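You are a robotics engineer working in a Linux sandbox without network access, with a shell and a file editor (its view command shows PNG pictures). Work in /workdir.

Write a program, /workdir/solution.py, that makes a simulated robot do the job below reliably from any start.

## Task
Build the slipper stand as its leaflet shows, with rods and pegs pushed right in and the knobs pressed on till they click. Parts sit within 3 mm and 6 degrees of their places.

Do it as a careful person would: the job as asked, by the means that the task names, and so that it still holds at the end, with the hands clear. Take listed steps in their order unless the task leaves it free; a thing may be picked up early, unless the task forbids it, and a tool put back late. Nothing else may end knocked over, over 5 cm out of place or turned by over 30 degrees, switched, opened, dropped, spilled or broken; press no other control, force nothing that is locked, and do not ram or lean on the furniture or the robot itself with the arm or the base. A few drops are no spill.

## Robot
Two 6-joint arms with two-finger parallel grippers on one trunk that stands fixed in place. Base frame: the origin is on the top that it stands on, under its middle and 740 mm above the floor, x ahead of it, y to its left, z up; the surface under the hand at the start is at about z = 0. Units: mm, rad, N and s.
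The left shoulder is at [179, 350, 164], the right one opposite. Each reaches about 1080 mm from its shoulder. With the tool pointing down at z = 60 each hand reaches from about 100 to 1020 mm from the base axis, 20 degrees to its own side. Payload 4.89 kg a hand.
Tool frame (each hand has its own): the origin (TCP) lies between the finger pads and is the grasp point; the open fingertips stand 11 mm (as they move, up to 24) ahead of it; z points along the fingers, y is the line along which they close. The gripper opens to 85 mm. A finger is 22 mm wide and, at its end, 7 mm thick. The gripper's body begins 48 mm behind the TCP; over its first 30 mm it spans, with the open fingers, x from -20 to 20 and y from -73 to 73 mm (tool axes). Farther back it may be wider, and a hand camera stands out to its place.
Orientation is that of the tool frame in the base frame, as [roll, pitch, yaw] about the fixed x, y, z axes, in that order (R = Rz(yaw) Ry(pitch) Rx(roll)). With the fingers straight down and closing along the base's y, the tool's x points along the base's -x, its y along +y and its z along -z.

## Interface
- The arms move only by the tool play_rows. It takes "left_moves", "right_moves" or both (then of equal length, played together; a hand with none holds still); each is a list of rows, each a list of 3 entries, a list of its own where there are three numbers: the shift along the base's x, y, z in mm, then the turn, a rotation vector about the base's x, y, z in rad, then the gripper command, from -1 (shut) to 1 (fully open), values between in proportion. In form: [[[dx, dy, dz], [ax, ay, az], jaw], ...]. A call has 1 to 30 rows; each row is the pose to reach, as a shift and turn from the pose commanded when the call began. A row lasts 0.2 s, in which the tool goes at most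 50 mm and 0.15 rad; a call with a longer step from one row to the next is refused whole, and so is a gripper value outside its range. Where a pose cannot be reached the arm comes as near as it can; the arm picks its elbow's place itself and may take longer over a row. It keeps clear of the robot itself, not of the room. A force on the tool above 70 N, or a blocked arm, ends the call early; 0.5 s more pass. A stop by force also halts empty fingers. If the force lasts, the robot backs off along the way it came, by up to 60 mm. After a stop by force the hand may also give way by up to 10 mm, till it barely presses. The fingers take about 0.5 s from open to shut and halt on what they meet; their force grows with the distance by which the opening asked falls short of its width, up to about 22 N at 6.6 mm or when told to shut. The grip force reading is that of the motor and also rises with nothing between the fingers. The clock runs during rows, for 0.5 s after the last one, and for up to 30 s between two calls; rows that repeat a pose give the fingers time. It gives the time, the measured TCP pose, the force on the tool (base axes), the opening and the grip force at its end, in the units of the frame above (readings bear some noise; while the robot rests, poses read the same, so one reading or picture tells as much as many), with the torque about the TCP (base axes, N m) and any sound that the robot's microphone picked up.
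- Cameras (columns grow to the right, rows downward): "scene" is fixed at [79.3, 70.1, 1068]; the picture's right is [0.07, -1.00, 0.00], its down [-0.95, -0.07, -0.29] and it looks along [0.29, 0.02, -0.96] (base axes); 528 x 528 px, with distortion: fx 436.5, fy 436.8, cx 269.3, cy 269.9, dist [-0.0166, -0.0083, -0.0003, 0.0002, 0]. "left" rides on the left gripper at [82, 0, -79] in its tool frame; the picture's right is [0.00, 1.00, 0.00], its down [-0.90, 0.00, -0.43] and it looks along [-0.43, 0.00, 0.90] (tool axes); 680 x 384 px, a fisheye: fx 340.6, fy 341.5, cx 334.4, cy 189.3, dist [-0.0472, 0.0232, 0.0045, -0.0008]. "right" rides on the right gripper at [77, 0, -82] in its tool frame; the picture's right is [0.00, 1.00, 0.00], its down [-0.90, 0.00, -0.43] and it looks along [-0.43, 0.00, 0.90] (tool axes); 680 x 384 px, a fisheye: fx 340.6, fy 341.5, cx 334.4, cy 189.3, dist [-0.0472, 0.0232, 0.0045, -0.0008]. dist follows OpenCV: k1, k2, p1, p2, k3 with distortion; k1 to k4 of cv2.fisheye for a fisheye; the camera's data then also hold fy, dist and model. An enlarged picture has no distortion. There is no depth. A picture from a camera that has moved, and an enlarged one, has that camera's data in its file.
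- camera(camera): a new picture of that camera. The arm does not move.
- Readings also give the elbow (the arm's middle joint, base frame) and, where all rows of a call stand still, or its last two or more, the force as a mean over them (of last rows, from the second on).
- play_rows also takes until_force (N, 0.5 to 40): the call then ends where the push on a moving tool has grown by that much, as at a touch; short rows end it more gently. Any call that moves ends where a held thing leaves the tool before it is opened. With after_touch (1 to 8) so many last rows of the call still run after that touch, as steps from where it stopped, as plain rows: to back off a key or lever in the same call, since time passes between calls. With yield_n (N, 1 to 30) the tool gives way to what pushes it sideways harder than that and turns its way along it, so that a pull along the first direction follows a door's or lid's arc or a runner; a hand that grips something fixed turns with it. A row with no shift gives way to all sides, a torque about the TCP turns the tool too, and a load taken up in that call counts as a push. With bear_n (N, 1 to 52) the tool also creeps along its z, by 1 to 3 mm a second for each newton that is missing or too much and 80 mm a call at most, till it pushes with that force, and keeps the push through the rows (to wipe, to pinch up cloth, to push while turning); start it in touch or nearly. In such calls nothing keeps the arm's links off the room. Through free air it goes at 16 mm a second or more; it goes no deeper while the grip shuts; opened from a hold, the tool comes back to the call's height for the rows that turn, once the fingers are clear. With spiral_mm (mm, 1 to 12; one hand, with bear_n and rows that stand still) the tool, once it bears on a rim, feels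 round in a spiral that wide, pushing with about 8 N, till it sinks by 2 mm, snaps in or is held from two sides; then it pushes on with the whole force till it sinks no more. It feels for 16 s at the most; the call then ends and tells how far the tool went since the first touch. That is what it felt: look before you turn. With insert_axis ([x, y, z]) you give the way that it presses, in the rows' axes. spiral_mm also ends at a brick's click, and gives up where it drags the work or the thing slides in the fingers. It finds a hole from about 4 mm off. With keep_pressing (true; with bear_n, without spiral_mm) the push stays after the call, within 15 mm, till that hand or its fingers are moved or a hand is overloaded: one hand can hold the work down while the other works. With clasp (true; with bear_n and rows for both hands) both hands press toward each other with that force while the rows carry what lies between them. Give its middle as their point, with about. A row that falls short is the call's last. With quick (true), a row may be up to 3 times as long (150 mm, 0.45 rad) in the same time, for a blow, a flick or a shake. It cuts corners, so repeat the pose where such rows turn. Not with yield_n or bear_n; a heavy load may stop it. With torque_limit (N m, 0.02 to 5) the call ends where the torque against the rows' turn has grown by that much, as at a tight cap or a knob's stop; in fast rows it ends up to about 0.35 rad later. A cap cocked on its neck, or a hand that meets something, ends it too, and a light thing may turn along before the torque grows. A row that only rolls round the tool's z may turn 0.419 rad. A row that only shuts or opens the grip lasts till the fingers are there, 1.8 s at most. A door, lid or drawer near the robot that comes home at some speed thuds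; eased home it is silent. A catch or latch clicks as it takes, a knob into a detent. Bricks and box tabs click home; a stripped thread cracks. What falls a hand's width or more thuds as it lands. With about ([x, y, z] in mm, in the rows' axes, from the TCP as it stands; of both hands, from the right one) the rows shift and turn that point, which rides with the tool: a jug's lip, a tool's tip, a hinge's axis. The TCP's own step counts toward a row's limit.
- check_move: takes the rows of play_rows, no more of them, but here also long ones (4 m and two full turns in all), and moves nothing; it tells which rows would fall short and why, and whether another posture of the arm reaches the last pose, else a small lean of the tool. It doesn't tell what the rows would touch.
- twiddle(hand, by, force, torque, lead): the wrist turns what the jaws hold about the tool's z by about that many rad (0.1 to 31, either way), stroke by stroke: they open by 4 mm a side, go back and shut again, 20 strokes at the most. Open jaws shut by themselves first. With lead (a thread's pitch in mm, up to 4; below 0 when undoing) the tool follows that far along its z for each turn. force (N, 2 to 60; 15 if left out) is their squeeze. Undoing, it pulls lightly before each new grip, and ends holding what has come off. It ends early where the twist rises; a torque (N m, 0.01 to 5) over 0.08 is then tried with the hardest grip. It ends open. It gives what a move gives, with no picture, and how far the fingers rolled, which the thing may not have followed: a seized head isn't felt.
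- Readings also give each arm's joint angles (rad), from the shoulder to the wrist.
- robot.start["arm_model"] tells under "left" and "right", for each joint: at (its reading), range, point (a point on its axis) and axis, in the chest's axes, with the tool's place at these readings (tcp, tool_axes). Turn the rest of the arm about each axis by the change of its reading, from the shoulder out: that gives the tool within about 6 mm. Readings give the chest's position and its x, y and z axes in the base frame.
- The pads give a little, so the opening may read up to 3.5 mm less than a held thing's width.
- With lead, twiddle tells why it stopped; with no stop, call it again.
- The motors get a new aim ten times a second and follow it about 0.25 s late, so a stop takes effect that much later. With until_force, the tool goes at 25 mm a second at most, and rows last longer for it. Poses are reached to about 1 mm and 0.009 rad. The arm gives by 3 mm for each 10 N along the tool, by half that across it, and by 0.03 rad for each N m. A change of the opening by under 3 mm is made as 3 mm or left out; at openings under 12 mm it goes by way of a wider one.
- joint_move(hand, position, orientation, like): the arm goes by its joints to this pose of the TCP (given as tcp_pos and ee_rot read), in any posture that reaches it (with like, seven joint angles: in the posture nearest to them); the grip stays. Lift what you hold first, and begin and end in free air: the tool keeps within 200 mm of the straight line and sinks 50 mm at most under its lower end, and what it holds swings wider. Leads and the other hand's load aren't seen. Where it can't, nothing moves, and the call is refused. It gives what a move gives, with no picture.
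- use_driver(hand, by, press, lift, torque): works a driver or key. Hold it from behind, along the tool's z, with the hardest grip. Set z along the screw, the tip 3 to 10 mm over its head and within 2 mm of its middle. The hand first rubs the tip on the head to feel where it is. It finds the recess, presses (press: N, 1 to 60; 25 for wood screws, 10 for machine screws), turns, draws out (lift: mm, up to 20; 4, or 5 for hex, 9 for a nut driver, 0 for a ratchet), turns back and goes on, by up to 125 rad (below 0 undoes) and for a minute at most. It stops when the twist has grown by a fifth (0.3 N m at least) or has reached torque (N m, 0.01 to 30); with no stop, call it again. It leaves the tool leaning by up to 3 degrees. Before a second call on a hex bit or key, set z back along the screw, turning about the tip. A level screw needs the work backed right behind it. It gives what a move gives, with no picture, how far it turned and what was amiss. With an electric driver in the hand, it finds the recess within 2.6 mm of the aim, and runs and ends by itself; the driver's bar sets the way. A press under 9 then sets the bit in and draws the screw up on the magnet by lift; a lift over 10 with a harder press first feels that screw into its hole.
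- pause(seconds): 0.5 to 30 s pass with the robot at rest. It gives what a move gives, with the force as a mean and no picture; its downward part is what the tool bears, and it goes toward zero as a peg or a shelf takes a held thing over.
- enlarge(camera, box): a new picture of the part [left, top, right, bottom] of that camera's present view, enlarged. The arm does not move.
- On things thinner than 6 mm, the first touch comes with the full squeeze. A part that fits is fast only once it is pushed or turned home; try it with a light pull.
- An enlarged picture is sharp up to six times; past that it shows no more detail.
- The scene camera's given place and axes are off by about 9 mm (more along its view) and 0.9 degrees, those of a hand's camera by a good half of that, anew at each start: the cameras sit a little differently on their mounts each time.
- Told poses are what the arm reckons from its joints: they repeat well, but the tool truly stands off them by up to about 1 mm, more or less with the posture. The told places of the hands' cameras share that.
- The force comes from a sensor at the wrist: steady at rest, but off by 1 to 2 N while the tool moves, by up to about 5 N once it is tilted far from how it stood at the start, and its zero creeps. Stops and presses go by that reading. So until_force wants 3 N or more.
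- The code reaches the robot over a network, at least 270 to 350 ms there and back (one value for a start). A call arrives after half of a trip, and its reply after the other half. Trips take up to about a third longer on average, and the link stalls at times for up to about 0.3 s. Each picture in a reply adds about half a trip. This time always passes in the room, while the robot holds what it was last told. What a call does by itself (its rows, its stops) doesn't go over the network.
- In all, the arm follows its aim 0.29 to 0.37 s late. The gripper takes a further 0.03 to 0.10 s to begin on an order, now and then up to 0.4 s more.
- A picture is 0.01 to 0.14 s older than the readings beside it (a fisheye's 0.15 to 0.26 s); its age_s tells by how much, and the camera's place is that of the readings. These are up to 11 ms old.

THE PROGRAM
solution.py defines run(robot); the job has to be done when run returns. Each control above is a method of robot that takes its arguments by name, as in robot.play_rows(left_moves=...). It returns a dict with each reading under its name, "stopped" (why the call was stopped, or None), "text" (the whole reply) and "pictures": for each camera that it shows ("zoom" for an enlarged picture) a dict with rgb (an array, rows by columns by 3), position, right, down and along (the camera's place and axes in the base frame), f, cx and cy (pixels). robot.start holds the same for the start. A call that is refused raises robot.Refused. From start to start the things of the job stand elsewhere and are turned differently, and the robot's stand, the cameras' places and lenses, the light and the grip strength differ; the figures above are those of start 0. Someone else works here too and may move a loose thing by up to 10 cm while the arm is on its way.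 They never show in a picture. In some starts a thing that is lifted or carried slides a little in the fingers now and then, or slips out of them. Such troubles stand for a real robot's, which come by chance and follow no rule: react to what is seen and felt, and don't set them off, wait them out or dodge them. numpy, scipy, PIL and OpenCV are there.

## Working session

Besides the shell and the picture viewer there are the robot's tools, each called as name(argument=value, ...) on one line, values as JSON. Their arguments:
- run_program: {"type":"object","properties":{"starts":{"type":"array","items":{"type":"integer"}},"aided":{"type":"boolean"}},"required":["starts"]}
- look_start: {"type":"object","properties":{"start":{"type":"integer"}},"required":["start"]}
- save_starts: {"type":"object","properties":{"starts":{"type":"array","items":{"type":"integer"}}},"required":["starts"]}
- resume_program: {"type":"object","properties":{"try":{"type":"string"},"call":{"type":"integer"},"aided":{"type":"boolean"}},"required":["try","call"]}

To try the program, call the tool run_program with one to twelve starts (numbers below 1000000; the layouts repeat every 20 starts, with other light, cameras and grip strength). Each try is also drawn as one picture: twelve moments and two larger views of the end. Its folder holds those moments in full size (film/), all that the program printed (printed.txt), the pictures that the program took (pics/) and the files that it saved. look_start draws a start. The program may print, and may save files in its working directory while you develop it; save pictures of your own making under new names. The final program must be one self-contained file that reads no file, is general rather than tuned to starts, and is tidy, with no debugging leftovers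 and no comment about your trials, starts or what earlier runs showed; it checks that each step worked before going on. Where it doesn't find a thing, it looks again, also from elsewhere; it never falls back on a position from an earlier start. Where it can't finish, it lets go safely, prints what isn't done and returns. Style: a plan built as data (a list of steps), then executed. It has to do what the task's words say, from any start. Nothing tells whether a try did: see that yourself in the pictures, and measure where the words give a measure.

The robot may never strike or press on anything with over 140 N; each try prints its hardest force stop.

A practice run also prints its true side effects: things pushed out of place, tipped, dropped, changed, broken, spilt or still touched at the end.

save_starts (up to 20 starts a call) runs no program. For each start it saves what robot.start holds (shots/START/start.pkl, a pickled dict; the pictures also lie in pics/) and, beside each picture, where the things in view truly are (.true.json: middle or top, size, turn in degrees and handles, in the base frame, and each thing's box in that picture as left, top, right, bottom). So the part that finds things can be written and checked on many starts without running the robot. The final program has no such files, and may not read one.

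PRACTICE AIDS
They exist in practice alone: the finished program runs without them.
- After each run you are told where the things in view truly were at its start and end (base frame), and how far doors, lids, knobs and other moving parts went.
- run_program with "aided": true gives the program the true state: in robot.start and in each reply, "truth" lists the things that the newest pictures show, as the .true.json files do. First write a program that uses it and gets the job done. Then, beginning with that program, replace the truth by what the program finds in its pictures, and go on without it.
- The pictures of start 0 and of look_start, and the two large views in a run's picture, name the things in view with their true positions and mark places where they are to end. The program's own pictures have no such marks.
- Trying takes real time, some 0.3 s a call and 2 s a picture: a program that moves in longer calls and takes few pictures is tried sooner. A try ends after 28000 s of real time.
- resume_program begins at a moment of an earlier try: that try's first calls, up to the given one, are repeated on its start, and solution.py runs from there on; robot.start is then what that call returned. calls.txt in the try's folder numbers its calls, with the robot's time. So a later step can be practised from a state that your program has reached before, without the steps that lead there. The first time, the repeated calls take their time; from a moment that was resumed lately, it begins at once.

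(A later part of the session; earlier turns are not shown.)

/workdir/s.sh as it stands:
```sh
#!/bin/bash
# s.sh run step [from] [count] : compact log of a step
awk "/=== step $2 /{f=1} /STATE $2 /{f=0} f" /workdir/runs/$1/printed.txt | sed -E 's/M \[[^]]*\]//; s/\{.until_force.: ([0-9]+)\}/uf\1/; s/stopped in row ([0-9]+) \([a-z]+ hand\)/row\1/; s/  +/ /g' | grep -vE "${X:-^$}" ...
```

```bash
cd /workdir && W=220 ./s.sh 055_start204 13 1 200
```

```text
=== step 13 sign
 #518 r n9 [450.7, -329.9, 423.0] F [0.0, 0.2, -1.2] w 85.2 
found sign [(0.88, '(470.5 -280.5 6.0|y88.6 p0.0 r0.0)'), (0.65, '(506.5 -196.5 6.0|y88.6 p0.0 r0.0)'), (0.64, '(550.0 -232.5 6.0|y12.2 p0.0 r0.0)'), (0.38, '(263.5 -246.0 6.0|y88.6 p0.0 r0.0)')]
 #520 r n4 [466.0, -280.9, 269.5] F [0.4, 0.0, -0.5] w 85.2 
 #522 r n6 [528.1, -253.1, 260.6] F [-0.3, 0.0, -0.7] w 85.2 
 fit258 SIGN (470.5 -279.4 8.7|y-91.2 p0.0 r-0.1) 0.59
 fit259 SIGN~ (470.6 -279.1 8.6|y-91.3 p-0.1 r-0.0) 0.66
 fit260 SIGN~ (470.4 -279.5 8.7|y-91.3 p0.1 r-0.2) 0.66
grip (0.0 0.0 40.8|y-0.0 p0.0 r180.0) 434
 #525 r n13 [470.4, -279.8, 94.8] F [0.5, 0.4, -0.4] w 24.0 
 fit261 SIGN (470.5 -280.6 8.7|y-91.1 p0.1 r0.1) 0.97
 #527 r n1 [469.9, -280.6, 79.8] F [0.5, -0.1, -0.3] w 24.0 
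 #528 r n6 uf5 [470.4, -280.8, 49.8] F [0.4, 0.2, -1.0] w 24.0 
 fit262 SIGN (470.1 -280.3 8.7|y-91.2 p0.0 r-0.0) 0.96
 #530 r n3 [470.4, -280.8, 49.9] F [0.3, 0.6, -0.4] w 4.0 
width 4.0 force [ 0.3 0.6 -0.4]
 #531 r n4 [469.9, -280.8, 89.4] F [0.5, 0.0, -0.8] w 4.0 
width 4.0 force [ 0. 0.1 -0.9] [ 0. -0.02 -0.03] load (-0.3 -0.0 41.2|y-0.0 p0.0 r180.0)
 #533 r n11 [396.2, -21.9, 220.0] F [0.7, 0.4, -0.8] w 4.0 
 fit263 SIGN~ (395.1 -21.8 178.3|y-91.5 p0.4 r-0.1) 0.91
load (0.3 0.1 41.1|y-0.0 p-0.3 r-179.9) 0.91
 fit264 RAIL~ (395.5 -22.6 134.1|y-91.9 p-0.0 r0.0) 0.92
 #536 r n2 [395.9, -21.9, 198.1] F [0.7, 0.1, -0.3] w 4.0 
 fit265 SIGN~ (395.0 -22.3 157.6|y-91.9 p0.3 r0.3) 0.96
load (0.4 0.1 40.5|y0.0 p-0.6 r-179.9) 0.96
 fit266 RAIL~ (395.4 -22.7 134.1|y-91.9 p-0.0 r-0.0) 0.78
 fit267 RAIL (395.4 -22.7 134.1|y-91.9 p-0.0 r-0.0) 0.80
 #538 r n1 uf5 [395.8, -21.8, 194.0] F [0.5, 0.2, -0.7] w 4.0 
 #539 r n1 uf5 [395.4, -22.7, 191.1] F [0.7, 0.6, 0.4] w 4.0 
lined (0.6 0.1 150.6|y0.0 p0.3 r0.2) [ 0.63 0.09 150.63]
 #540 r n3 uf5 [396.0, -22.1, 183.0] F [0.6, 0.4, 0.2] w 4.0 row3: TOUCH
part (0.0 0.7 142.5|y0.0 p0.3 r0.2) 3.5
 #541 r n5 {'bear_n': 10, 'spiral_mm': 3, 'insert_axis': [0.0, 0.0, -1.0]} [395.5, -20.4, 182.7] F [-1.3, -0.7, 7.2] w 4.0 the right tool went since the first touch: [-0.1, 1.7, 0.0]
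spiral (-1.7 0.1 142.2|y1.5 p0.3 r0.2) 3.2
 #542 r n3 uf15 [395.8, -20.3, 197.0] F [0.3, 0.1, -1.4] w 4.0 
settle False [ 0.3 0.1 -3.47]
 fit268 SIGN~ (395.1 -20.5 157.3|y-90.9 p0.5 r0.2) 0.98
load (0.4 0.0 39.9|y-0.0 p-0.7 r-179.9) 0.98
 fit269 RAIL~ (394.8 -22.7 134.1|y-91.6 p-0.0 r0.0) 0.84
 fit270 RAIL (394.8 -22.7 134.1|y-91.6 p-0.0 r0.0) 0.86
 #545 r n2 [394.7, -22.1, 196.7] F [0.2, 0.0, -1.1] w 4.0 
 fit271 SIGN~ (394.0 -22.6 156.8|y-91.8 p0.2 r-0.1) 0.94
load (0.4 -0.0 39.9|y0.1 p-0.8 r-180.0) 0.94
 fit272 RAIL~ (395.0 -22.4 134.1|y-91.6 p-0.0 r0.0) 0.87
 #547 r n1 uf5 [396.0, -22.5, 193.7] F [0.5, 0.2, -0.9] w 4.0 
 #548 r n1 uf5 [395.3, -23.5, 191.3] F [0.6, 0.4, 1.1] w 4.0 
lined (2.1 0.3 151.4|y-0.2 p-0.0 r-0.0) [ 2.11 0.34 151.42]
 #549 r n3 uf5 [395.3, -23.7, 190.6] F [0.2, -0.1, -1.0] w 4.0 row2: TOUCH
part (2.2 0.3 150.7|y-0.2 p0.2 r-0.1) 11.7
 #550 r n5 {'bear_n': 10, 'spiral_mm': 3, 'insert_axis': [0.0, 0.0, -1.0]} [397.8, -20.6, 186.6] F [1.7, 1.4, 6.5] w 4.0 the right tool went since the first touch: [2.3, 2.7, -2.7]
spiral (0.5 2.9 146.8|y-0.6 p-2.0 r0.3) 7.8
 #551 r n3 uf15 [396.9, -21.6, 196.9] F [0.7, -0.2, -1.4] w 4.0 
settle False [-0.9 -1. -2.92]
 fit273 SIGN~ (396.2 -23.6 157.3|y-92.3 p-2.0 r0.1) 0.91
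load (0.8 0.1 39.5|y0.1 p-0.8 r-180.0) 0.91
 fit274 RAIL~ (395.3 -22.4 134.0|y-91.3 p0.0 r0.0) 0.38
 fit275 RAIL (396.2 -21.7 134.0|y-91.8 p-0.0 r-0.0) 0.79
 #554 r n2 [397.0, -20.4, 196.8] F [0.4, 0.2, -1.2] w 4.0 
 fit276 SIGN~ (396.3 -21.4 157.7|y-91.7 p0.1 r-0.0) 0.91
load (1.0 0.0 39.1|y0.1 p-0.8 r180.0) 0.91
 fit277 RAIL~ (396.5 -21.1 134.1|y-91.8 p-0.0 r-0.0) 0.79
 fit278 RAIL (396.5 -21.1 134.1|y-91.8 p-0.0 r-0.0) 0.79
 #556 r n1 uf5 [396.5, -18.7, 193.0] F [0.9, -0.6, 0.6] w 4.0 
 #557 r n1 uf5 [396.5, -18.4, 192.9] F [0.8, -0.2, 0.0] w 4.0 row1: TOUCH
lined (-1.3 -0.0 153.8|y0.0 p0.3 r0.0) [ -1.34 -0.03 153.8 ]
 #558 r n3 uf5 [396.8, -18.2, 192.9] F [0.7, -0.4, -1.4] w 4.0 row2: TOUCH
part (-1.5 0.1 153.8|y0.1 p0.2 r-0.1) 14.8
 #559 r n5 {'bear_n': 10, 'spiral_mm': 3, 'insert_axis': [0.0, 0.0, -1.0]} [396.8, -17.2, 183.1] F [-2.9, -0.9, 7.2] w 4.0 the right tool went since the first touch: [0.6, 1.3, -1.3]
spiral (-2.9 -0.0 144.0|y1.2 p0.8 r-0.4) 5.0
 #560 r n3 uf15 [397.6, -17.5, 195.7] F [0.5, 0.3, -1.1] w 4.0 
settle False [ 0.8 -0.3 -3.41]
sign: the sign does not go in
TROUBLE the sign does not go in
 #564 r n4 uf15 [398.0, -17.4, 217.5] F [0.8, 0.4, -1.1] w 4.0 
=== step 13 sign
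 #565 r n3 [396.9, -19.6, 216.6] F [0.8, 0.3, -0.9] w 4.0 
 fit279 SIGN~ (395.8 -20.6 178.3|y-91.6 p-0.2 r-0.2) 0.87
load (1.0 0.1 38.9|y0.1 p-0.4 r179.9) 0.87
 fit280 RAIL~ (396.4 -21.6 134.1|y-91.4 p-0.0 r-0.0) 0.96
 #568 r n2 [396.4, -20.3, 196.0] F [0.4, 0.3, -0.6] w 4.0 
 fit281 SIGN~ (395.9 -21.2 158.1|y-91.6 p-0.2 r0.0) 0.93
load (1.2 0.0 37.9|y0.1 p0.1 r179.9) 0.93
 fit282 RAIL~ (396.6 -20.6 134.1|y-91.4 p-0.0 r-0.0) 0.89
 #570 r n1 uf5 [396.8, -19.7, 191.3] F [0.4, 0.4, -0.7] w 4.0 
 #571 r n1 uf5 [396.9, -19.2, 188.0] F [0.5, -0.1, -0.7] w 4.0 
lined (-0.0 0.2 150.1|y-0.2 p-0.3 r-0.0) [ -0.04 0.24 150.07]
 #572 r n3 uf5 [397.4, -19.2, 183.3] F [0.8, -0.2, 0.3] w 4.0 row3: TOUCH
part (-0.1 0.7 145.4|y-0.2 p-0.3 r-0.0) 6.4
 #573 r n5 {'bear_n': 10, 'spiral_mm': 3, 'insert_axis': [0.0, 0.0, -1.0]} [397.5, -16.6, 182.2] F [-2.6, -0.6, 7.4] w 4.0 the right tool went since the first touch: [0.1, 2.0, -0.5]
spiral (-2.7 0.6 144.3|y-0.5 p-0.3 r-0.2) 5.3
 #574 r n3 uf15 [398.0, -17.1, 194.5] F [0.6, 0.2, -1.0] w 4.0 
settle False [ 0.5 -0.5 -3.43]
 fit283 SIGN~ (397.1 -18.6 155.9|y-92.3 p-0.2 r-0.2) 0.96
load (1.4 0.0 38.4|y-0.0 p0.1 r179.9) 0.96
 fit284 RAIL~ (396.4 -20.9 134.1|y-91.8 p-0.0 r0.0) 0.95
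 #577 r n2 [396.5, -19.9, 195.3] F [1.0, 0.6, -1.2] w 4.0 
 fit285 SIGN~ (395.9 -20.6 157.0|y-91.8 p0.5 r-0.2) 0.98
load (1.1 0.1 38.1|y0.1 p-0.5 r179.9) 0.98
 fit286 RAIL~ (396.5 -20.8 134.1|y-91.9 p-0.0 r-0.0) 0.91
 #579 r n1 uf5 [397.0, -21.3, 192.0] F [0.4, 0.3, -0.9] w 4.0 
 #580 r n1 uf5 [396.8, -21.2, 187.8] F [0.9, 0.1, -1.2] w 4.0 
lined (1.4 0.2 149.7|y0.0 p0.5 r-0.1) [ 1.44 0.23 149.7 ]
 #581 r n3 uf5 [397.3, -20.9, 182.0] F [0.7, 0.4, 0.0] w 4.0 row3: TOUCH
part (1.1 0.7 143.9|y0.0 p0.5 r-0.1) 4.9
 #582 r n5 {'bear_n': 10, 'spiral_mm': 3, 'insert_axis': [0.0, 0.0, -1.0]} [399.1, -21.0, 182.0] F [-4.3, 0.7, 7.1] w 4.0 the right tool went since the first touch: [1.7, 0.3, -0.1]
spiral (1.1 2.4 143.9|y0.1 p0.5 r-0.4) 4.9
 #583 r n3 uf15 [400.5, -21.7, 195.0] F [0.5, 0.3, -1.1] w 4.0 
settle False [ 1.4 -0.7 -3.1]
 fit287 SIGN~ (399.8 -22.4 158.0|y-92.0 p0.8 r-0.1) 0.93
load (1.0 0.1 37.2|y0.1 p-0.9 r179.8) 0.93
 fit288 RAIL~ (397.1 -20.7 134.1|y-91.6 p-0.0 r-0.0) 0.91
 #586 r n2 [397.7, -19.1, 194.0] F [0.8, 0.0, -0.7] w 4.0 
 fit289 SIGN~ (396.7 -20.5 157.4|y-91.6 p0.1 r0.1) 0.94
load (1.2 0.0 36.6|y0.1 p-0.9 r179.8) 0.94
 fit290 RAIL~ (396.8 -20.5 134.1|y-91.7 p-0.0 r0.0) 0.72
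 fit291 RAIL (396.8 -20.5 134.1|y-91.7 p-0.0 r0.0) 0.72
 #588 r n1 uf5 [397.2, -17.6, 191.8] F [0.9, 0.0, 0.1] w 4.0 row1: TOUCH
lined (-1.1 0.5 155.2|y0.1 p0.1 r0.1) [ -1.13 0.49 155.24]
 #589 r n4 uf5 [397.2, -17.7, 191.5] F [0.2, 0.2, -0.9] w 4.0 row2: TOUCH
part (-1.0 0.5 154.9|y0.1 p-0.0 r0.1) 15.9
 #590 r n5 {'bear_n': 10, 'spiral_mm': 3, 'insert_axis': [0.0, 0.0, -1.0]} [399.5, -16.7, 188.0] F [-4.9, -0.2, 7.6] w 4.0 the right tool went since the first touch: [2.0, 0.7, -1.9]
spiral (-2.5 2.3 151.4|y-0.2 p0.7 r-0.6) 12.4
 #591 r n2 uf15 [400.9, -18.2, 193.5] F [0.6, 0.1, -1.2] w 4.0 
settle False [ 1.4 -1.5 -3.07]
sign: the sign does not go in
TROUBLE the sign does not go in
 #595 r n4 uf15 [400.6, -18.4, 214.6] F [0.7, 0.4, -1.0] w 4.0 
 #596 r n12 [469.8, -280.6, 84.8] F [0.4, -0.1, -0.4] w 4.0 
 #597 r n10 uf4 [470.6, -280.9, 50.9] F [1.0, 0.2, 0.1] w 4.0 row10: TOUCH
 #598 r n3 [470.5, -280.9, 50.9] F [0.8, 0.2, -0.7] w 18.8 
 #599 r n1 [470.2, -280.5, 90.8] F [1.2, 0.3, -1.0] w 18.8 
settle False [-0.27 0.13 -0.1 ]
 #601 r n19 [464.7, -21.7, 422.9] F [0.4, 0.3, -1.3] w 18.8 
 fit292 BASE (396.8 -29.3 0.0|y-91.6 p0.0 r-0.0) 0.28
 fit293 BASE (503.8 -85.6 -0.0|y-21.9 p0.0 r-0.0) 0.19
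 fit294 BASE (397.5 -12.3 -0.0|y-91.7 p0.0 r-0.0) 0.22
stand (396.8 -29.3 0.0|y-91.6 p0.0 r-0.0)
 #603 r n4 [352.4, -27.9, 302.9] F [0.6, 0.4, -0.3] w 85.2 
 fit295 BASE~ (397.2 -29.5 0.0|y-91.7 p-0.0 r0.0) 0.31
 fit296 BASE (396.5 -21.9 -0.1|y-91.7 p-0.0 r0.0) 0.92
 #605 r n8 [379.8, -329.9, 330.0] F [0.2, 0.3, -0.8] w 85.2 
=== step 13 sign
 #606 r n4 [486.1, -281.6, 422.0] F [0.2, 0.0, -0.9] w 85.2 
found sign [(0.86, '(469.1 -280.7 6.0|y88.6 p0.0 r0.0)'), (0.67, '(511.1 -114.2 6.0|y88.6 p0.0 r0.0)'), (0.58, '(550.1 -232.7 6.0|y6.1 p0.0 r0.0)'), (0.57, '(563.6 -106.7 6.0|y88.6 p0.0 r0.0)')]
 #608 r n4 [464.4, -281.3, 269.6] F [0.7, 0.1, -0.3] w 85.2 
 #610 r n6 [526.8, -253.7, 260.2] F [0.0, 0.3, -0.5] w 85.2 
 fit297 SIGN (470.2 -281.1 5.8|y-91.3 p-0.0 r-0.2) 0.73
 fit298 SIGN~ (470.2 -281.1 5.8|y-91.3 p0.1 r-0.2) 0.70
 fit299 SIGN~ (470.0 -280.9 5.8|y-91.4 p-0.1 r-0.5) 1.00
grip (0.0 0.0 40.8|y-0.0 p0.0 r180.0) 433
 #613 r n13 [469.6, -281.2, 91.6] F [0.9, 0.4, -0.6] w 24.0 
 fit300 SIGN (469.6 -280.9 5.9|y-91.3 p0.0 r0.1) 0.97
 #615 r n1 [469.5, -281.2, 76.7] F [0.6, 0.0, -0.3] w 24.0 
 #616 r n6 uf5 [469.9, -281.1, 47.0] F [0.2, 0.1, -0.4] w 24.0 
 fit301 SIGN (469.7 -280.6 6.0|y-91.3 p0.2 r0.2) 0.95
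 #618 r n3 [470.1, -281.1, 47.1] F [1.8, 0.2, -0.2] w 4.0 
width 4.0 force [ 1.8 0.2 -0.2]
 #619 r n4 [469.4, -280.9, 86.4] F [0.4, -0.3, -0.9] w 0.0 
width 0.0 force [ 0.5 0. -1. ] [ 0. 0.06 -0.03] load (-0.3 -0.0 41.2|y-0.0 p0.0 r180.0)
sign: the sign is not in the hand
TROUBLE the sign is not in the hand
 #623 r n3 [469.6, -280.9, 86.3] F [0.4, 0.1, -0.9] w 8.0 
 #624 r n9 uf15 [469.3, -280.8, 136.4] F [0.5, 0.5, -1.0] w 8.0 
 #625 r n16 uf15 [469.3, -280.7, 230.3] F [0.5, 0.2, -1.0] w 8.0 
 #626 r n15 [380.1, -329.7, 329.7] F [0.5, 0.6, -0.7] w 8.0 
=== step 13 sign
 #627 r n4 [486.9, -280.6, 422.4] F [0.1, 0.8, -1.0] w 8.0 
found sign [(0.88, '(465.1 -280.9 6.0|y88.6 p0.0 r0.0)'), (0.66, '(511.6 -114.4 6.0|y88.6 p0.0 r0.0)'), (0.59, '(549.1 -232.9 6.0|y6.1 p0.0 r0.0)'), (0.57, '(562.6 -108.4 6.0|y88.6 p0.0 r0.0)')]
 #629 r n4 [460.7, -281.1, 269.6] F [0.7, 0.0, -0.7] w 8.0 
 #631 r n6 [522.4, -254.0, 260.7] F [-0.2, 0.4, -0.3] w 8.0 
 fit302 SIGN (465.4 -281.1 7.7|y-91.1 p-0.0 r-0.1) 0.66
 fit303 SIGN~ (465.4 -281.1 7.7|y-91.1 p-0.1 r-0.1) 0.81
 fit304 SIGN~ (465.2 -281.2 7.7|y-91.2 p-0.0 r-0.3) 0.97
grip (0.0 0.0 40.8|y-0.0 p0.0 r180.0) 429
 #634 r n13 [465.4, -280.8, 93.7] F [0.4, 0.1, -0.1] w 24.0 
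 fit305 SIGN (464.8 -281.7 7.7|y-91.1 p-0.0 r-0.2) 0.93
 #636 r n1 [464.8, -281.8, 78.2] F [0.3, 0.4, -0.5] w 24.0 
 #637 r n6 uf5 [465.0, -281.7, 48.4] F [0.3, 0.6, 0.0] w 24.0 
 fit306 SIGN (465.0 -281.9 7.7|y-91.0 p0.0 r-0.2) 0.77
 #639 r n3 [465.7, -281.8, 48.9] F [3.0, -0.4, 0.5] w 4.0 
width 4.0 force [ 3. -0.4 0.5]
 #640 r n4 [464.6, -282.1, 88.8] F [0.4, 0.1, -1.1] w 4.0 
width 4.0 force [ 0.6 0. -1.2] [-0.01 0.06 -0.02] load (0.0 -0.0 41.2|y-0.0 p0.0 r180.0)
 #642 r n11 [396.0, -21.6, 219.6] F [0.6, 0.2, -0.6] w 4.0 
 fit307 SIGN~ (395.4 -21.3 179.0|y-91.7 p0.3 r0.0) 0.91
load (-0.0 0.1 40.8|y-0.1 p-0.1 r-179.9) 0.91
 fit308 RAIL~ (397.1 -20.8 134.1|y-91.6 p-0.0 r-0.0) 0.94
 #645 r n2 [397.1, -20.8, 198.1] F [0.5, 0.0, -0.6] w 4.0 
 fit309 SIGN~ (395.8 -20.3 157.6|y-91.6 p0.3 r-0.0) 0.91
load (0.0 0.0 40.6|y-0.0 p-0.2 r-179.9) 0.91
 fit310 RAIL~ (397.1 -20.5 134.1|y-91.6 p-0.0 r-0.0) 0.91
 #647 r n1 uf5 [398.2, -20.4, 193.9] F [0.5, 0.5, -0.3] w 4.0 
 #648 r n1 uf5 [397.6, -21.4, 190.5] F [0.4, -0.1, -0.7] w 4.0 
lined (0.9 0.4 149.9|y0.0 p0.3 r-0.0) [ 0.88 0.41 149.85]
 #649 r n3 uf5 [398.2, -21.1, 182.1] F [0.6, 0.4, 0.5] w 4.0 row3: TOUCH
part (0.5 1.0 141.5|y0.0 p0.4 r-0.0) 2.5
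 #650 r n3 [398.1, -21.1, 182.1] F [0.2, 0.2, -0.2] w 24.0 
 #651 r n2 [397.8, -21.1, 241.8] F [0.2, 0.3, -1.0] w 24.0 
settle False [ 0.36 -0.07 -0.3 ]
 #653 r n14 [352.4, -20.2, 303.5] F [0.8, 0.2, -0.7] w 85.2 
```

```bash
cd /workdir && cat src/f_job.py | sed -n 1,470p
```

```text
# ---------------------------------------------------------------- the job

LEFT, RIGHT, DOWN = (-1, 0, 0), (1, 0, 0), (0, 0, -1)
SAFE_Z = 260.0
LOW_REACH = 235.0     # how near its own axis an arm holds the fingers straight down
HIGH_REACH = 690.0    # how far from it an arm holds the camera high over the table


def square(centre, half):
    return np.array(centre, float) + [(i * half, j * half, 0) for i in (-1, 1) for j in (-1, 1)]


def border(pose, half_x, half_y):
    """Points round a level rectangle."""
    return apply(pose, Shape(10).rim(0, half_x, half_y, 0).points)


def box_of(shape, pose, margin=8.0):
    """Corners of a box round a thing."""
    low, high = shape.corners.min(0) - margin, shape.corners.max(0) + margin
    return apply(pose, list(itertools.product(*zip(low, high))))


def near(a, b, distance, turn):
    return norm((a - b)[:2, 3]) < distance and abs(wrap(heading(a) - heading(b))) < turn


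def level(pose):
    """A part's pose without a pitch or a roll that is too slight to matter."""
    yaw, pitch, roll = Rotation.from_matrix(pose[:3, :3]).as_euler("ZYX", degrees=True)
    return frame(*pose[:3, 3], yaw, pitch * (abs(pitch) > 2), roll * (abs(roll) > 4))


@dataclass(frozen=True)
class Hold:
    """How a kind of part is gripped from above."""
    spots: tuple      # where along it, the best first
    tips: float       # height of the fingertips in its frame
    width: float
    opening: float
    yaws: tuple       # 180 has the camera on its +x side; at 90 the fingers take it by its ends

    def frames(self, leans):
        """The tool's frames in the part's frame, the most upright first."""
        return [frame(roll=lean) @ tool(x, 0, self.tips + fingertip(self.width), yaw)
                for lean in leans for x in self.spots for yaw in self.yaws]


HOLDS = {
    "heel plate": Hold((0,), 9, 10, 40, (180,)),
    "side board": Hold((0,), 114, 26, 50, (180,)),
    "rod": Hold((96,), -10.5, 19, 32, (180,)),
    "knob": Hold((-3,), -8.5, 22, 36, (0,)),
    "cross rail": Hold((0, 36, -36), 1, 44, 58, (180,)),
    "peg": Hold((6.5,), -9, 15, 27, (180,)),
    "sign": Hold((0,), 17, 4, 24, (180,))}
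RELAY_HOLDS = {
    "rod": [Hold((20, -15, -48, -88), -6.5, 10, 24, (180, 0))],
    "knob": [Hold((0,), -9, 25, 40, (90, -90)), Hold((0,), -6, 22, 34, (0, 180))],
    "peg": [Hold((12, 27), -5.5, 15, 27, (180, 0)), Hold((-12, -27), -3.5, 8, 20, (180, 0))]}
LEANS = (0, 8, -8, 14, -14, 20, -20, 28, -28, 36, -36, 44, -44)


@dataclass(frozen=True, eq=False)
class Step:
    title: str
    action: Callable
    kind: str = None
    side: str = "right"
    seat: np.ndarray = None    # where the part ends, in the stand's frame
    way: tuple = DOWN          # along which it goes in
    gates: tuple = ()          # how far it is from its seat where it enters an opening
    short: float = 0.0         # how far from its seat the fingers let go of it
    tip: tuple = (0, 0, 0)     # the point of the part that goes in first


class Job:
    def __init__(self, robot):
        self.robot = robot
        self.hands = {side: Hand(robot, side) for side in ("left", "right")}
        self.left, self.right = self.hands.values()
        self.cast, self.trays = {}, {}
        self.bay = self.stand = self.site = None
        self.obstacles, self.mounted, self.left_at, self.failed_grips = [], [], [], []

    # ------------------------------------------------------------ getting about

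    def travel(self, hand, goal, height=SAFE_Z):
        """Up, across and down."""
        hand.settle()
        here = hand.goal
        z = max(height, min(here[2, 3], goal[2, 3]))
        hand.move(*[shifted(T, UP * (z - T[2, 3])) for T in (here, goal) if T[2, 3] < z - 1], goal)

    def park(self, hand):
        y = self.trays[hand.side][1, 3] if hand.side in self.trays else hand.sign * 380
        goal = tool(380, hand.sign * max(abs(y), 330), 330)
        if hand.sign * (hand.goal[1, 3] - goal[1, 3]) < -30 or self.stand is None:
            self.travel(hand, goal, 330)

    def other(self, hand):
        return self.right if hand is self.left else self.left

    # ------------------------------------------------------------ finding things

    def snap(self, hand, points):
        view = hand.snap(points)
        view.blockers += [(KINDS[s.kind].shape, self.stand @ s.seat) for s in self.mounted]
        return view

    def overview(self, hand, x, y):
        over = (x, y)
        if self.bay is not None:
            over = np.clip(over, (220, self.trays["right"][1, 3]), (self.bay[0, 3] + 30, self.trays["left"][1, 3]))
        goal = vantage((*over, 0), 520, 0, 14, 13)
        self.travel(hand, hand.nearer(goal, max(0, norm(goal[:2, 3] - hand.axis) - HIGH_REACH)), 330)
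        view = hand.snap(square((x, y, 0), 195))
        self.cast.setdefault(hand.side, colour_cast(view))
        return view

    def survey(self):
        for hand in self.hands.values():
            self.park(hand)
        for hand in self.hands.values():
            centre = np.array([350, 55 + 315 * hand.sign])
            view = self.overview(hand, *centre)
            score, tray = spot(KINDS["tray"], view, centre, 200, self.cast[hand.side])[0]
            if score < 0.4:
                raise Trouble("a tray is not to be seen")
            self.trays[hand.side] = tray @ frame(yaw=180 * (tray[1, 0] > 0))
            self.obstacles.append(border(tray, 148, 125))
            self.obstacles += [border(T, 100, 22) for s, T in
                               spot(KINDS["cross rail"], view, tray[:2, 3], 200, self.cast[hand.side]) if s > 0.55]
            self.park(hand)
        left, right = self.trays.values()
        self.bay = frame(*(left[:2, 3] + right[:2, 3]) / 2, 0, (heading(left) + heading(right)) / 2)

    def find_base(self):
        """Look for the base between the trays, and then farther round."""
        for x, y in ((0, -60), (0, -170), (-130, -120), (130, -120), (0, 20)):
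            centre = apply(self.bay, (x, y, 0))[:2]
            score, pose = spot(KINDS["base"], self.overview(self.right, *centre), centre, 200, self.cast["right"])[0]
            if score > 0.5:
                return pose
        raise Trouble("the base is not to be seen")

    def calibrate(self, hand):
        """Learn where the hand's camera sits and how its arm errs, from views of the base."""
        sightings = []
        for yaw, dx, dy in ((-85, 80, 0), (-85, -60, 0), (0, 0, 0), (85, -60, 0), (85, 80, 0)):
            hand.move(vantage(self.stand[:3, 3] + (dx, dy, BASE_TOP), 300, yaw))
            view = hand.snap(box_of(BASE, self.stand, 16))
            _, rough = spot(KINDS["base"], view, self.stand[:2, 3], 40, self.cast[hand.side])[0]
            rough = rough @ frame(yaw=180 * round(wrap(heading(self.stand) - heading(rough)) / 180))
            guesses = [shifted(rough, unit(rough[:3, 3] - view.eye) * far) for far in (-7, 7)]
            pose, share = best_fit(BASE, guesses, [view], (2, 2, 4, 0.6, 0.6, 1))
            if share < 0.7:
                raise Trouble("the base is not to be seen")
            edges = Edges(view, BASE, pose, 3)
            sightings.append((view, edges, *edges.nearest(0.7)))

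        def misses(p):
            hand.mount_error, hand.lean_error = twist(p[:6]), np.r_[p[6:8], 0]
            base, out = frame(p[8], p[9], 0, p[10]), [p[6:8] * 200]
            for view, edges, offset, weight in sightings:
                expected = apply(view.pose @ inv(hand.camera_at(view.tcp)) @ base, edges.points)
                out.append(np.sqrt(weight) * (((expected - edges.world) * edges.across).sum(1) - offset))
            return np.concatenate(out)

        hand.shift_error = np.zeros(3)
        solution = least_squares(misses, np.r_[np.zeros(8), self.stand[:2, 3], heading(self.stand)],
                                 loss="soft_l1", f_scale=0.2, x_scale="jac")
        misses(solution.x)
        log("cal", hand.side, solution.x[:3], np.degrees(solution.x[3:8]), solution.x[8:], np.sqrt(np.mean(solution.fun ** 2)))
        return frame(*solution.x[8:10], 0, solution.x[10])

    def label_shows(self, hand, pose):
        """Whether the long side at -y of this pose bears the brass label."""
        hand.move(vantage(apply(pose, (0, -20, BASE_TOP)), 290, heading(pose) + 90, -15))
        view = hand.snap(box_of(BASE, pose))
        x, z = np.meshgrid(np.linspace(-28, 28, 29), np.linspace(8, 16, 5))
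        (a, b, _), (a_side, b_side, _) = (
            tint(view.sample(view.rgb, view.project(apply(pose, np.dstack([along, 0 * x - 75, z])))))
            for along in (x, x / 2 + 75))
        log("label", np.median(b - a) - np.median(b_side - a_side))
        return np.median(b - a) - np.median(b_side - a_side) > 0.22

    def sight_stand(self, hand, spread=3.0, view=None):
        """Look at the base and bring its pose up to date."""
        view = view or self.snap(hand, box_of(BASE, self.stand))
        pose, share = follow(BASE, self.stand, [view], (spread, spread, 0.3, 0.03, 0.03, spread / 2))
        if share < 0.6:
            raise Moved("the base is not where it was")
        self.stand = self.site = frame(*pose[:2, 3], 0, heading(pose))

    def find_stand(self, hand):
        """Find the stand again after it has been moved."""
        self.park(self.other(hand))
        view = self.overview(hand, *self.stand[:2, 3])
        found = spot(KINDS["base"], view, self.stand[:2, 3], 130, self.cast[hand.side])[:2]
        found = [T @ frame(yaw=180 * round(wrap(heading(self.stand) - heading(T)) / 180)) for _, T in found]
        pose, _ = best_fit(BASE, found + [self.stand], [view], (4, 4, 0.3, 0.03, 0.03, 3))
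        log("stand", pp(pose))
        self.stand = frame(*pose[:2, 3], 0, heading(pose))
        self.inspect(hand, [])

    # ------------------------------------------------------------ step 1: the base

    def base_place(self):
        """Between the trays; turned a little where the front rod would else set out too near the right arm's foot."""
        places = [self.bay @ frame(0, 15, 0, turn) for turn in range(0, 11, 2)]
        return max(places, key=lambda T: min(LOW_REACH, norm(apply(T, (316, -ROD_Y, 0))[:2] - self.right.axis)))

    def base_route(self, place):
        """Poses through which the base slides to its place: to the freest spot, round, and on."""
        things = np.vstack(self.obstacles + [border(self.bay @ frame(0, 225), 220, 100), border(frame(), 60, 60)])
        turn = wrap(heading(place) - heading(self.stand))

        def route(pivot):
            a, b = self.stand[:2, 3], place[:2, 3]
            return ([frame(*(a + k * (pivot - a)), 0, heading(self.stand)) for k in np.linspace(0.2, 1, 5)]
                    + [frame(*pivot, 0, heading(self.stand) + k * turn) for k in np.linspace(0, 1, 25)]
                    + [frame(*(pivot + k * (b - pivot)), 0, heading(place)) for k in np.linspace(0.2, 1, 5)])

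        def room(pivot):
            gaps = [norm((abs(apply(inv(T), things)[:, :2]) - (105, 75)).clip(0), axis=1).min() for T in route(pivot)]
            gaps = np.minimum(gaps, 25)
            return gaps[4:].min() + 0.1 * gaps.mean() - 0.01 * norm(pivot - place[:2, 3])

        pivot = max((apply(self.bay, (x, y, 0))[:2] for x in range(-40, 41, 10) for y in range(-120, 21, 10)), key=room)
        log("pivot", pivot, room(pivot), turn)
        shares = np.linspace(0, 1, int(abs(turn) / 20) + 2)
        return [frame(*pivot, 0, heading(self.stand) + k * turn) for k in shares] + [place]

    def place_base(self, step):
        if self.bay is None:
            self.survey()
        self.stand = self.find_base()
        self.stand = self.calibrate(self.right)
        self.stand = self.stand @ frame(yaw=180 * (self.stand[1, 0] > 0))
        self.stand = self.stand @ frame(yaw=180 * (not self.label_shows(self.right, self.stand)))
        place = self.base_place()
        for _ in range(4):
            if near(self.stand, place, 12, 4):
                break
            self.slide_base(self.right, place)
        if not near(self.stand, place, 30, 12):
            raise Trouble("the base is not in its place")
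        if not self.label_shows(self.right, self.stand):
            raise Trouble("the label is not in front")
        self.park(self.right)
        self.travel(self.left, vantage(apply(self.stand, (0, 0, BASE_TOP)), 300, -85))
        seen = self.calibrate(self.left)
        self.left.shift_error = self.stand[:3, 3] - seen[:3, 3]

    def drag(self, hand, goal):
        """Move with something that rubs on the table and may catch now and then."""
        for _ in range(4):
            caught = hand.play(hand.line(hand.goal, goal, 12), until_force=25)
            hand.settle()
            if not caught:
                return
        raise Trouble("the base does not slide")

    def base_grip(self, hand, route):
        """A pinch on the wall between a slot and the base's end, and as much of the route as the arm then follows."""
        for count in range(len(route), 0, -1):
            poses, options = [self.stand] + route[:count], []
            for end, yaw in itertools.product((1, -1), (90, -90)):
                grip = tool(end * 96.3, 0, BASE_TOP - 5 + fingertip(17.5), yaw)
                if hand.turns_through([T @ grip for T in poses], 30):
                    nearest = min(norm((T @ grip)[:2, 3]) for T in poses)
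                    farthest_turn = max(abs(hand.wrist_turn(T @ grip)) for T in poses)
                    options.append((min(nearest, 250) - 0.3 * farthest_turn, grip))
            for _, grip in sorted(options, key=lambda option: -option[0]):
                if hand.reaches(shifted(self.stand @ grip, 60 * UP), *[T @ grip for T in poses]):
                    log("basegrip", count, len(route), pp(grip))
                    return grip, route[:count]
        raise Trouble("no grip on the base is in reach")

    def slide_base(self, hand, place):
        """Slide the base toward its place. It twists in the pinch, so it is watched on the way."""
        grip, route = self.base_grip(hand, self.base_route(place))
        hand.opening = 22
        for height in (130, 14):
            hand.move(shifted(self.stand @ grip, height * UP))
            self.sight_stand(hand)
        hand.move(shifted(self.stand @ grip, 10 * UP))
        if hand.feel(-10 * UP, 6) and hand.pose[2, 3] > grip[2, 3] + 2:
            raise Trouble("the finger missed the base's slot")
        hand.set_opening(0)
        if abs(hand.width - 16.5) > 4:
            raise Trouble("the base is not between the fingers")
        held = grip
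        for T in route + route[-1:] * 4:
            if not hand.turns_through([hand.goal, T @ held], 5):
                break
            self.drag(hand, T @ held)
            view = hand.snap(box_of(BASE, T, 20))
            guesses = [hand.pose @ frame(yaw=lag) @ inv(grip) for lag in range(-16, 17, 8)]
            pose, share = best_fit(BASE, guesses, [view], (1.5, 3, 0.3, 0.03, 0.03, 2))
            if share < 0.4:
                self.stand = T
                break
            self.stand = frame(*pose[:2, 3], 0, heading(pose))
            held = inv(self.stand) @ hand.goal
            log("slid", pp(self.stand), "for", pp(T), "held", pp(held))
            if T is route[-1] and near(self.stand, T, 7, 2):
                break
        hand.move(self.stand @ grip)
        hand.set_opening(23)
        hand.move(shifted(hand.goal, 60 * UP))
        hand.opening = FULL_OPEN
        hand.move(vantage(apply(self.stand, (0, 0, BASE_TOP)), 300, heading(self.stand) + 90))
        self.sight_stand(hand, 8)

    # ------------------------------------------------------------ fetching a part

    def has_room(self, goal):
        """Whether at this frame of the tool the hand keeps off table and stand, and the wrist off the walls."""
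        x, y, z = apply(inv(self.stand) @ goal, HULL).T
        top = 172 if any(step.kind == "side board" for step in self.mounted) else 50
        across, back, _ = apply(inv(self.bay) @ goal, (0, 0, -400))
        return (z > np.where((abs(x) < 115) & (abs(y) < 75), top, 22)).all() and abs(across) < 650 and back < 230

    def grip_for(self, hand, kind, pose, holds):
        """A hold that the arm reaches, with its most upright frame; or None.

        What has failed or has a finger on the sign comes last, and so does the yaw that turns the wrist farther."""
        def drawbacks(choice):
            hold, goal = choice[0], pose @ choice[1]
            alike = [norm((goal - T)[:3, 3]) < 12 and abs(goal[:2, 1] @ T[:2, 1]) > 0.5 for T in self.failed_grips]
            x, y, _ = abs(apply(inv(goal) @ self.trays["right"], SIGN_IN_TRAY)).T
            on_sign = ((x < 15) & (abs(y - hold.opening / 2 - 7) < 13)).any()
            return sum(alike) + on_sign, len(hold.yaws) > 1 and abs(hand.wrist_turn(goal)) > 110

        choices = [(hold, grip) for hold in holds for grip in hold.frames(LEANS if kind.round else (0,))]
        for hold, grip in sorted(choices, key=drawbacks):
            goal = level(pose) @ grip
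            nearer = hand.nearer(goal, 6)
            if self.has_room(goal) and hand.reaches(nearer @ frame(z=-150), nearer, shifted(nearer, 45 * UP)):
                log("grip", pp(grip), round(norm(goal[:2, 3] - hand.axis)))
                return hold, grip
        return None

    def locate(self, hand, kind, rough, eye):
        """The true pose of a part that was spotted from `eye`, at whatever height it lies; or None."""
        views, middle = [], rough[:3, 3] + UP * (kind.level - kind.rest)
        tilt = min(np.clip((420 - middle[0]) / 9, 5, 24), (160 + self.bay[0, 3] - middle[0]) / 8)
        about = frame(*middle, roll=16 * hand.sign * (kind.shape is BOARD))
        for yaw, more in ((0, -8), (-25 * hand.sign, 9)):
            self.travel(hand, about @ vantage((0, 0, 0), 320, yaw, tilt + more, 13), 200)
            views.append(self.snap(hand, box_of(kind.shape, rough, 25)))
        guesses = [(rough, (4, 4, 1.5, 0.3, 0.3, 4))]
        if kind.lying is None:
            crest = frame(z=kind.level - kind.rest)
            guesses += [(rough @ crest @ frame(roll=lean) @ inv(crest), (3, 3, 1, 2, 0.3, 3)) for lean in (6, -6)]
        else:
            ray = (middle - eye) / (middle - eye)[2]
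            slant = frame(pitch=800 / np.ptp(kind.shape.corners[:, 0])) if kind.round else frame(roll=18)
            for turn, top in itertools.product((frame(), slant, inv(slant)), (TRAY_FLOOR, 0, 13, BASE_TOP)):
                guess = shifted(rough, ray * (top + kind.lying - rough[2, 3])) @ turn
                guesses.append((guess, (4, 4, 3, 0.3 if kind.round else 4, 3, 4)))
        best, best_share = None, 0.38
        for guess, spread in guesses:
            pose, _ = fit(kind.shape, guess, views, spread)
            share = min(fit(kind.shape, pose, [view], (1, 1, 0.3, 0.3, 1, 0.5), nearby=True)[1] for view in views)
            if share > best_share + 0.06 and coloured(kind, views[0], pose, self.cast[hand.side]):
                best, best_share = pose, share
            if best_share > 0.65:
                break
        return best

    def places(self, hand):
        """Where to look for a part: where it was last let go, in its tray, and all over this side of the table."""
        tray = self.trays[hand.side][:2, 3]
        return self.left_at + [tray, tray] + [apply(self.bay, (-hand.sign * x, y, 0))[:2] for x, y in (
            (100, -120), (400, 100), (400, -150), (-200, -100))]

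    def find(self, hand, kind, places):
        """The pose of a loose part of this kind, or None."""
        for centre in places:
            view = self.overview(hand, *centre)
            found = spot(kind, view, centre, 200, self.cast[hand.side])
            log("found", kind.name, [(round(s, 2), pp(T)) for s, T in found if s > 0.3])
            found = [(score < found[0][0] - 0.15, hand.sign * T[1, 3], T)
                     for score, T in found if score > 0.45 and self.within_bounds(T)]
            for _, _, rough in sorted(found, key=lambda f: f[:2]):
                rough = rough @ frame(yaw=180 * (kind.period == 180 and rough[1, 0] > 0))
                pose = self.locate(hand, kind, rough, view.eye)
                if pose is not None:
                    return pose
        return None

    def within_bounds(self, pose):
        """Whether this is a place for a loose part: off the leaflet, the walls and the parts that are mounted."""
        x, y, _ = apply(inv(self.bay), pose[:3, 3])
        x_stand, y_stand, _ = apply(inv(self.stand), pose[:3, 3])
        on_stand = abs(x_stand) < 120 and abs(y_stand) < 75 and len(self.mounted) > 1
        return abs(x) < 580 and -260 < y < (135 if abs(x) < 260 else 225) and not on_stand

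    def take(self, hand, kind, pose, choice):
        """Grip a part and lift it. It is looked at again on the way, since it may have been moved."""
        if choice is None:
            raise Trouble(f"there is no grip on the {kind.name}")
        hold, grip = choice
        hand.opening = hold.opening
        hand.move(*[level(pose) @ grip @ frame(z=-back) for back in (150, 45)])
        hand.settle()
        seen, share = fit(kind.shape, pose, [hand.snap(box_of(kind.shape, pose, 15))], (2, 2, 0.3, 0.3, 0.5, 1.5))
        if share < 0.45:
            raise Trouble(f"the {kind.name} is not where it was")
        pose = level(seen)
        self.failed_grips.append(pose @ grip)
        hand.move(pose @ grip @ frame(z=-30))
        if hand.feel(30 * (pose @ grip)[:3, 2], 5, 5):
            log("touched early", untwist(inv(pose @ grip) @ hand.pose))
            if norm((hand.pose - pose @ grip)[:3, 3]) > min(8, -hold.tips if kind.round else 8):
                raise Trouble(f"the fingers do not get round the {kind.name}")
            hand.move(hand.goal @ frame(z=fingertip(hold.opening) - fingertip(hold.width) - 1.5))
        if fit(kind.shape, seen, [hand.snap(box_of(kind.shape, seen))], (1, 1, 0.3, 0.3, 0.5, 0.5))[1] < 0.35:
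            raise Trouble(f"the {kind.name} is not where it was")
        hand.set_opening(0)
        log("width", hand.width, "force", hand.force)
        if abs(hand.width - hold.width) > 2.5:
            hand.set_opening(hold.opening)
            raise Trouble(f"the fingers did not close on the {kind.name} alone")
        self.failed_grips = []
        hand.taken_at, hand.hold, hand.load = hand.goal, hold, inv(grip)
        hand.load[[0, 2], 3] = (inv(hand.pose) @ pose)[[0, 2], 3]
        hand.move(shifted(hand.goal, 40 * UP), step=10)
        hand.rest()
        log("width", hand.width, "force", hand.force, hand.torque, "load", pp(hand.load))
        if not hand.holds:
            raise Trouble(f"the {kind.name} is not in the hand")
        if grip[2, 2] > -0.995:
            hand.move(hand.goal @ frame(z=-80))

    def put_down(self, hand, goal, height=230.0):
        """Set the held part down where the tool's frame `goal` has it resting, and let go."""
        self.travel(hand, shifted(goal, 35 * UP), height)
        hand.feel(-40 * UP, 4, 4)
        pose, hand.load = hand.pose @ hand.load, None
        self.left_at = [pose[:2, 3]]
        hand.set_opening(hand.width + 15)
        hand.move(hand.goal @ frame(z=-40))
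        return pose

    def bore_shows(self, hand, pose):
        """Whether the knob's end at -x is the open one."""
        hand.move(vantage(pose[:3, 3], 190, heading(pose), -15, -5))
        view = hand.snap(box_of(KNOB, pose))
        face, _ = fit(KNOB, pose, [view], (1.5, 1.5, 0.3, 0.3, 0.3, 1.5))
        rings = [apply(face, Shape().ring(-12.5, 0, 0, radius).points[None]) for radius in (2.5, 6.7)]
        middle, round_it = (np.median(view.sample(view.tones, view.project(ring))) for ring in rings)
        log("bore", middle, round_it)
        return middle < 0.85 * round_it

    def relay(self, hand, kind, pose):
        """Lay a round part where the fingers get well round it: a knob on its tray's floor, others behind the tray."""
        self.take(hand, kind, pose, self.grip_for(hand, kind, pose, RELAY_HOLDS[kind.name]))
        tray = self.trays[hand.side]
        if kind.shape is KNOB:
            place = min((tray @ frame(60, 25, TRAY_FLOOR + kind.lying, yaw) for yaw in (0, 180)),
                        key=lambda T: abs(wrap(tool_yaw(hand.placing(T, True)) - tool_yaw(hand.goal))))
            height = 80 if norm((pose - tray)[:2, 3]) < 170 else 230
        else:
            place, height = tray @ frame(-60 * hand.sign, 178, kind.lying, 90 + 90 * hand.sign), 230
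        pose = self.put_down(hand, hand.placing(place, True), height)
        pose = frame(*pose[:2, 3], place[2, 3], heading(place))
```

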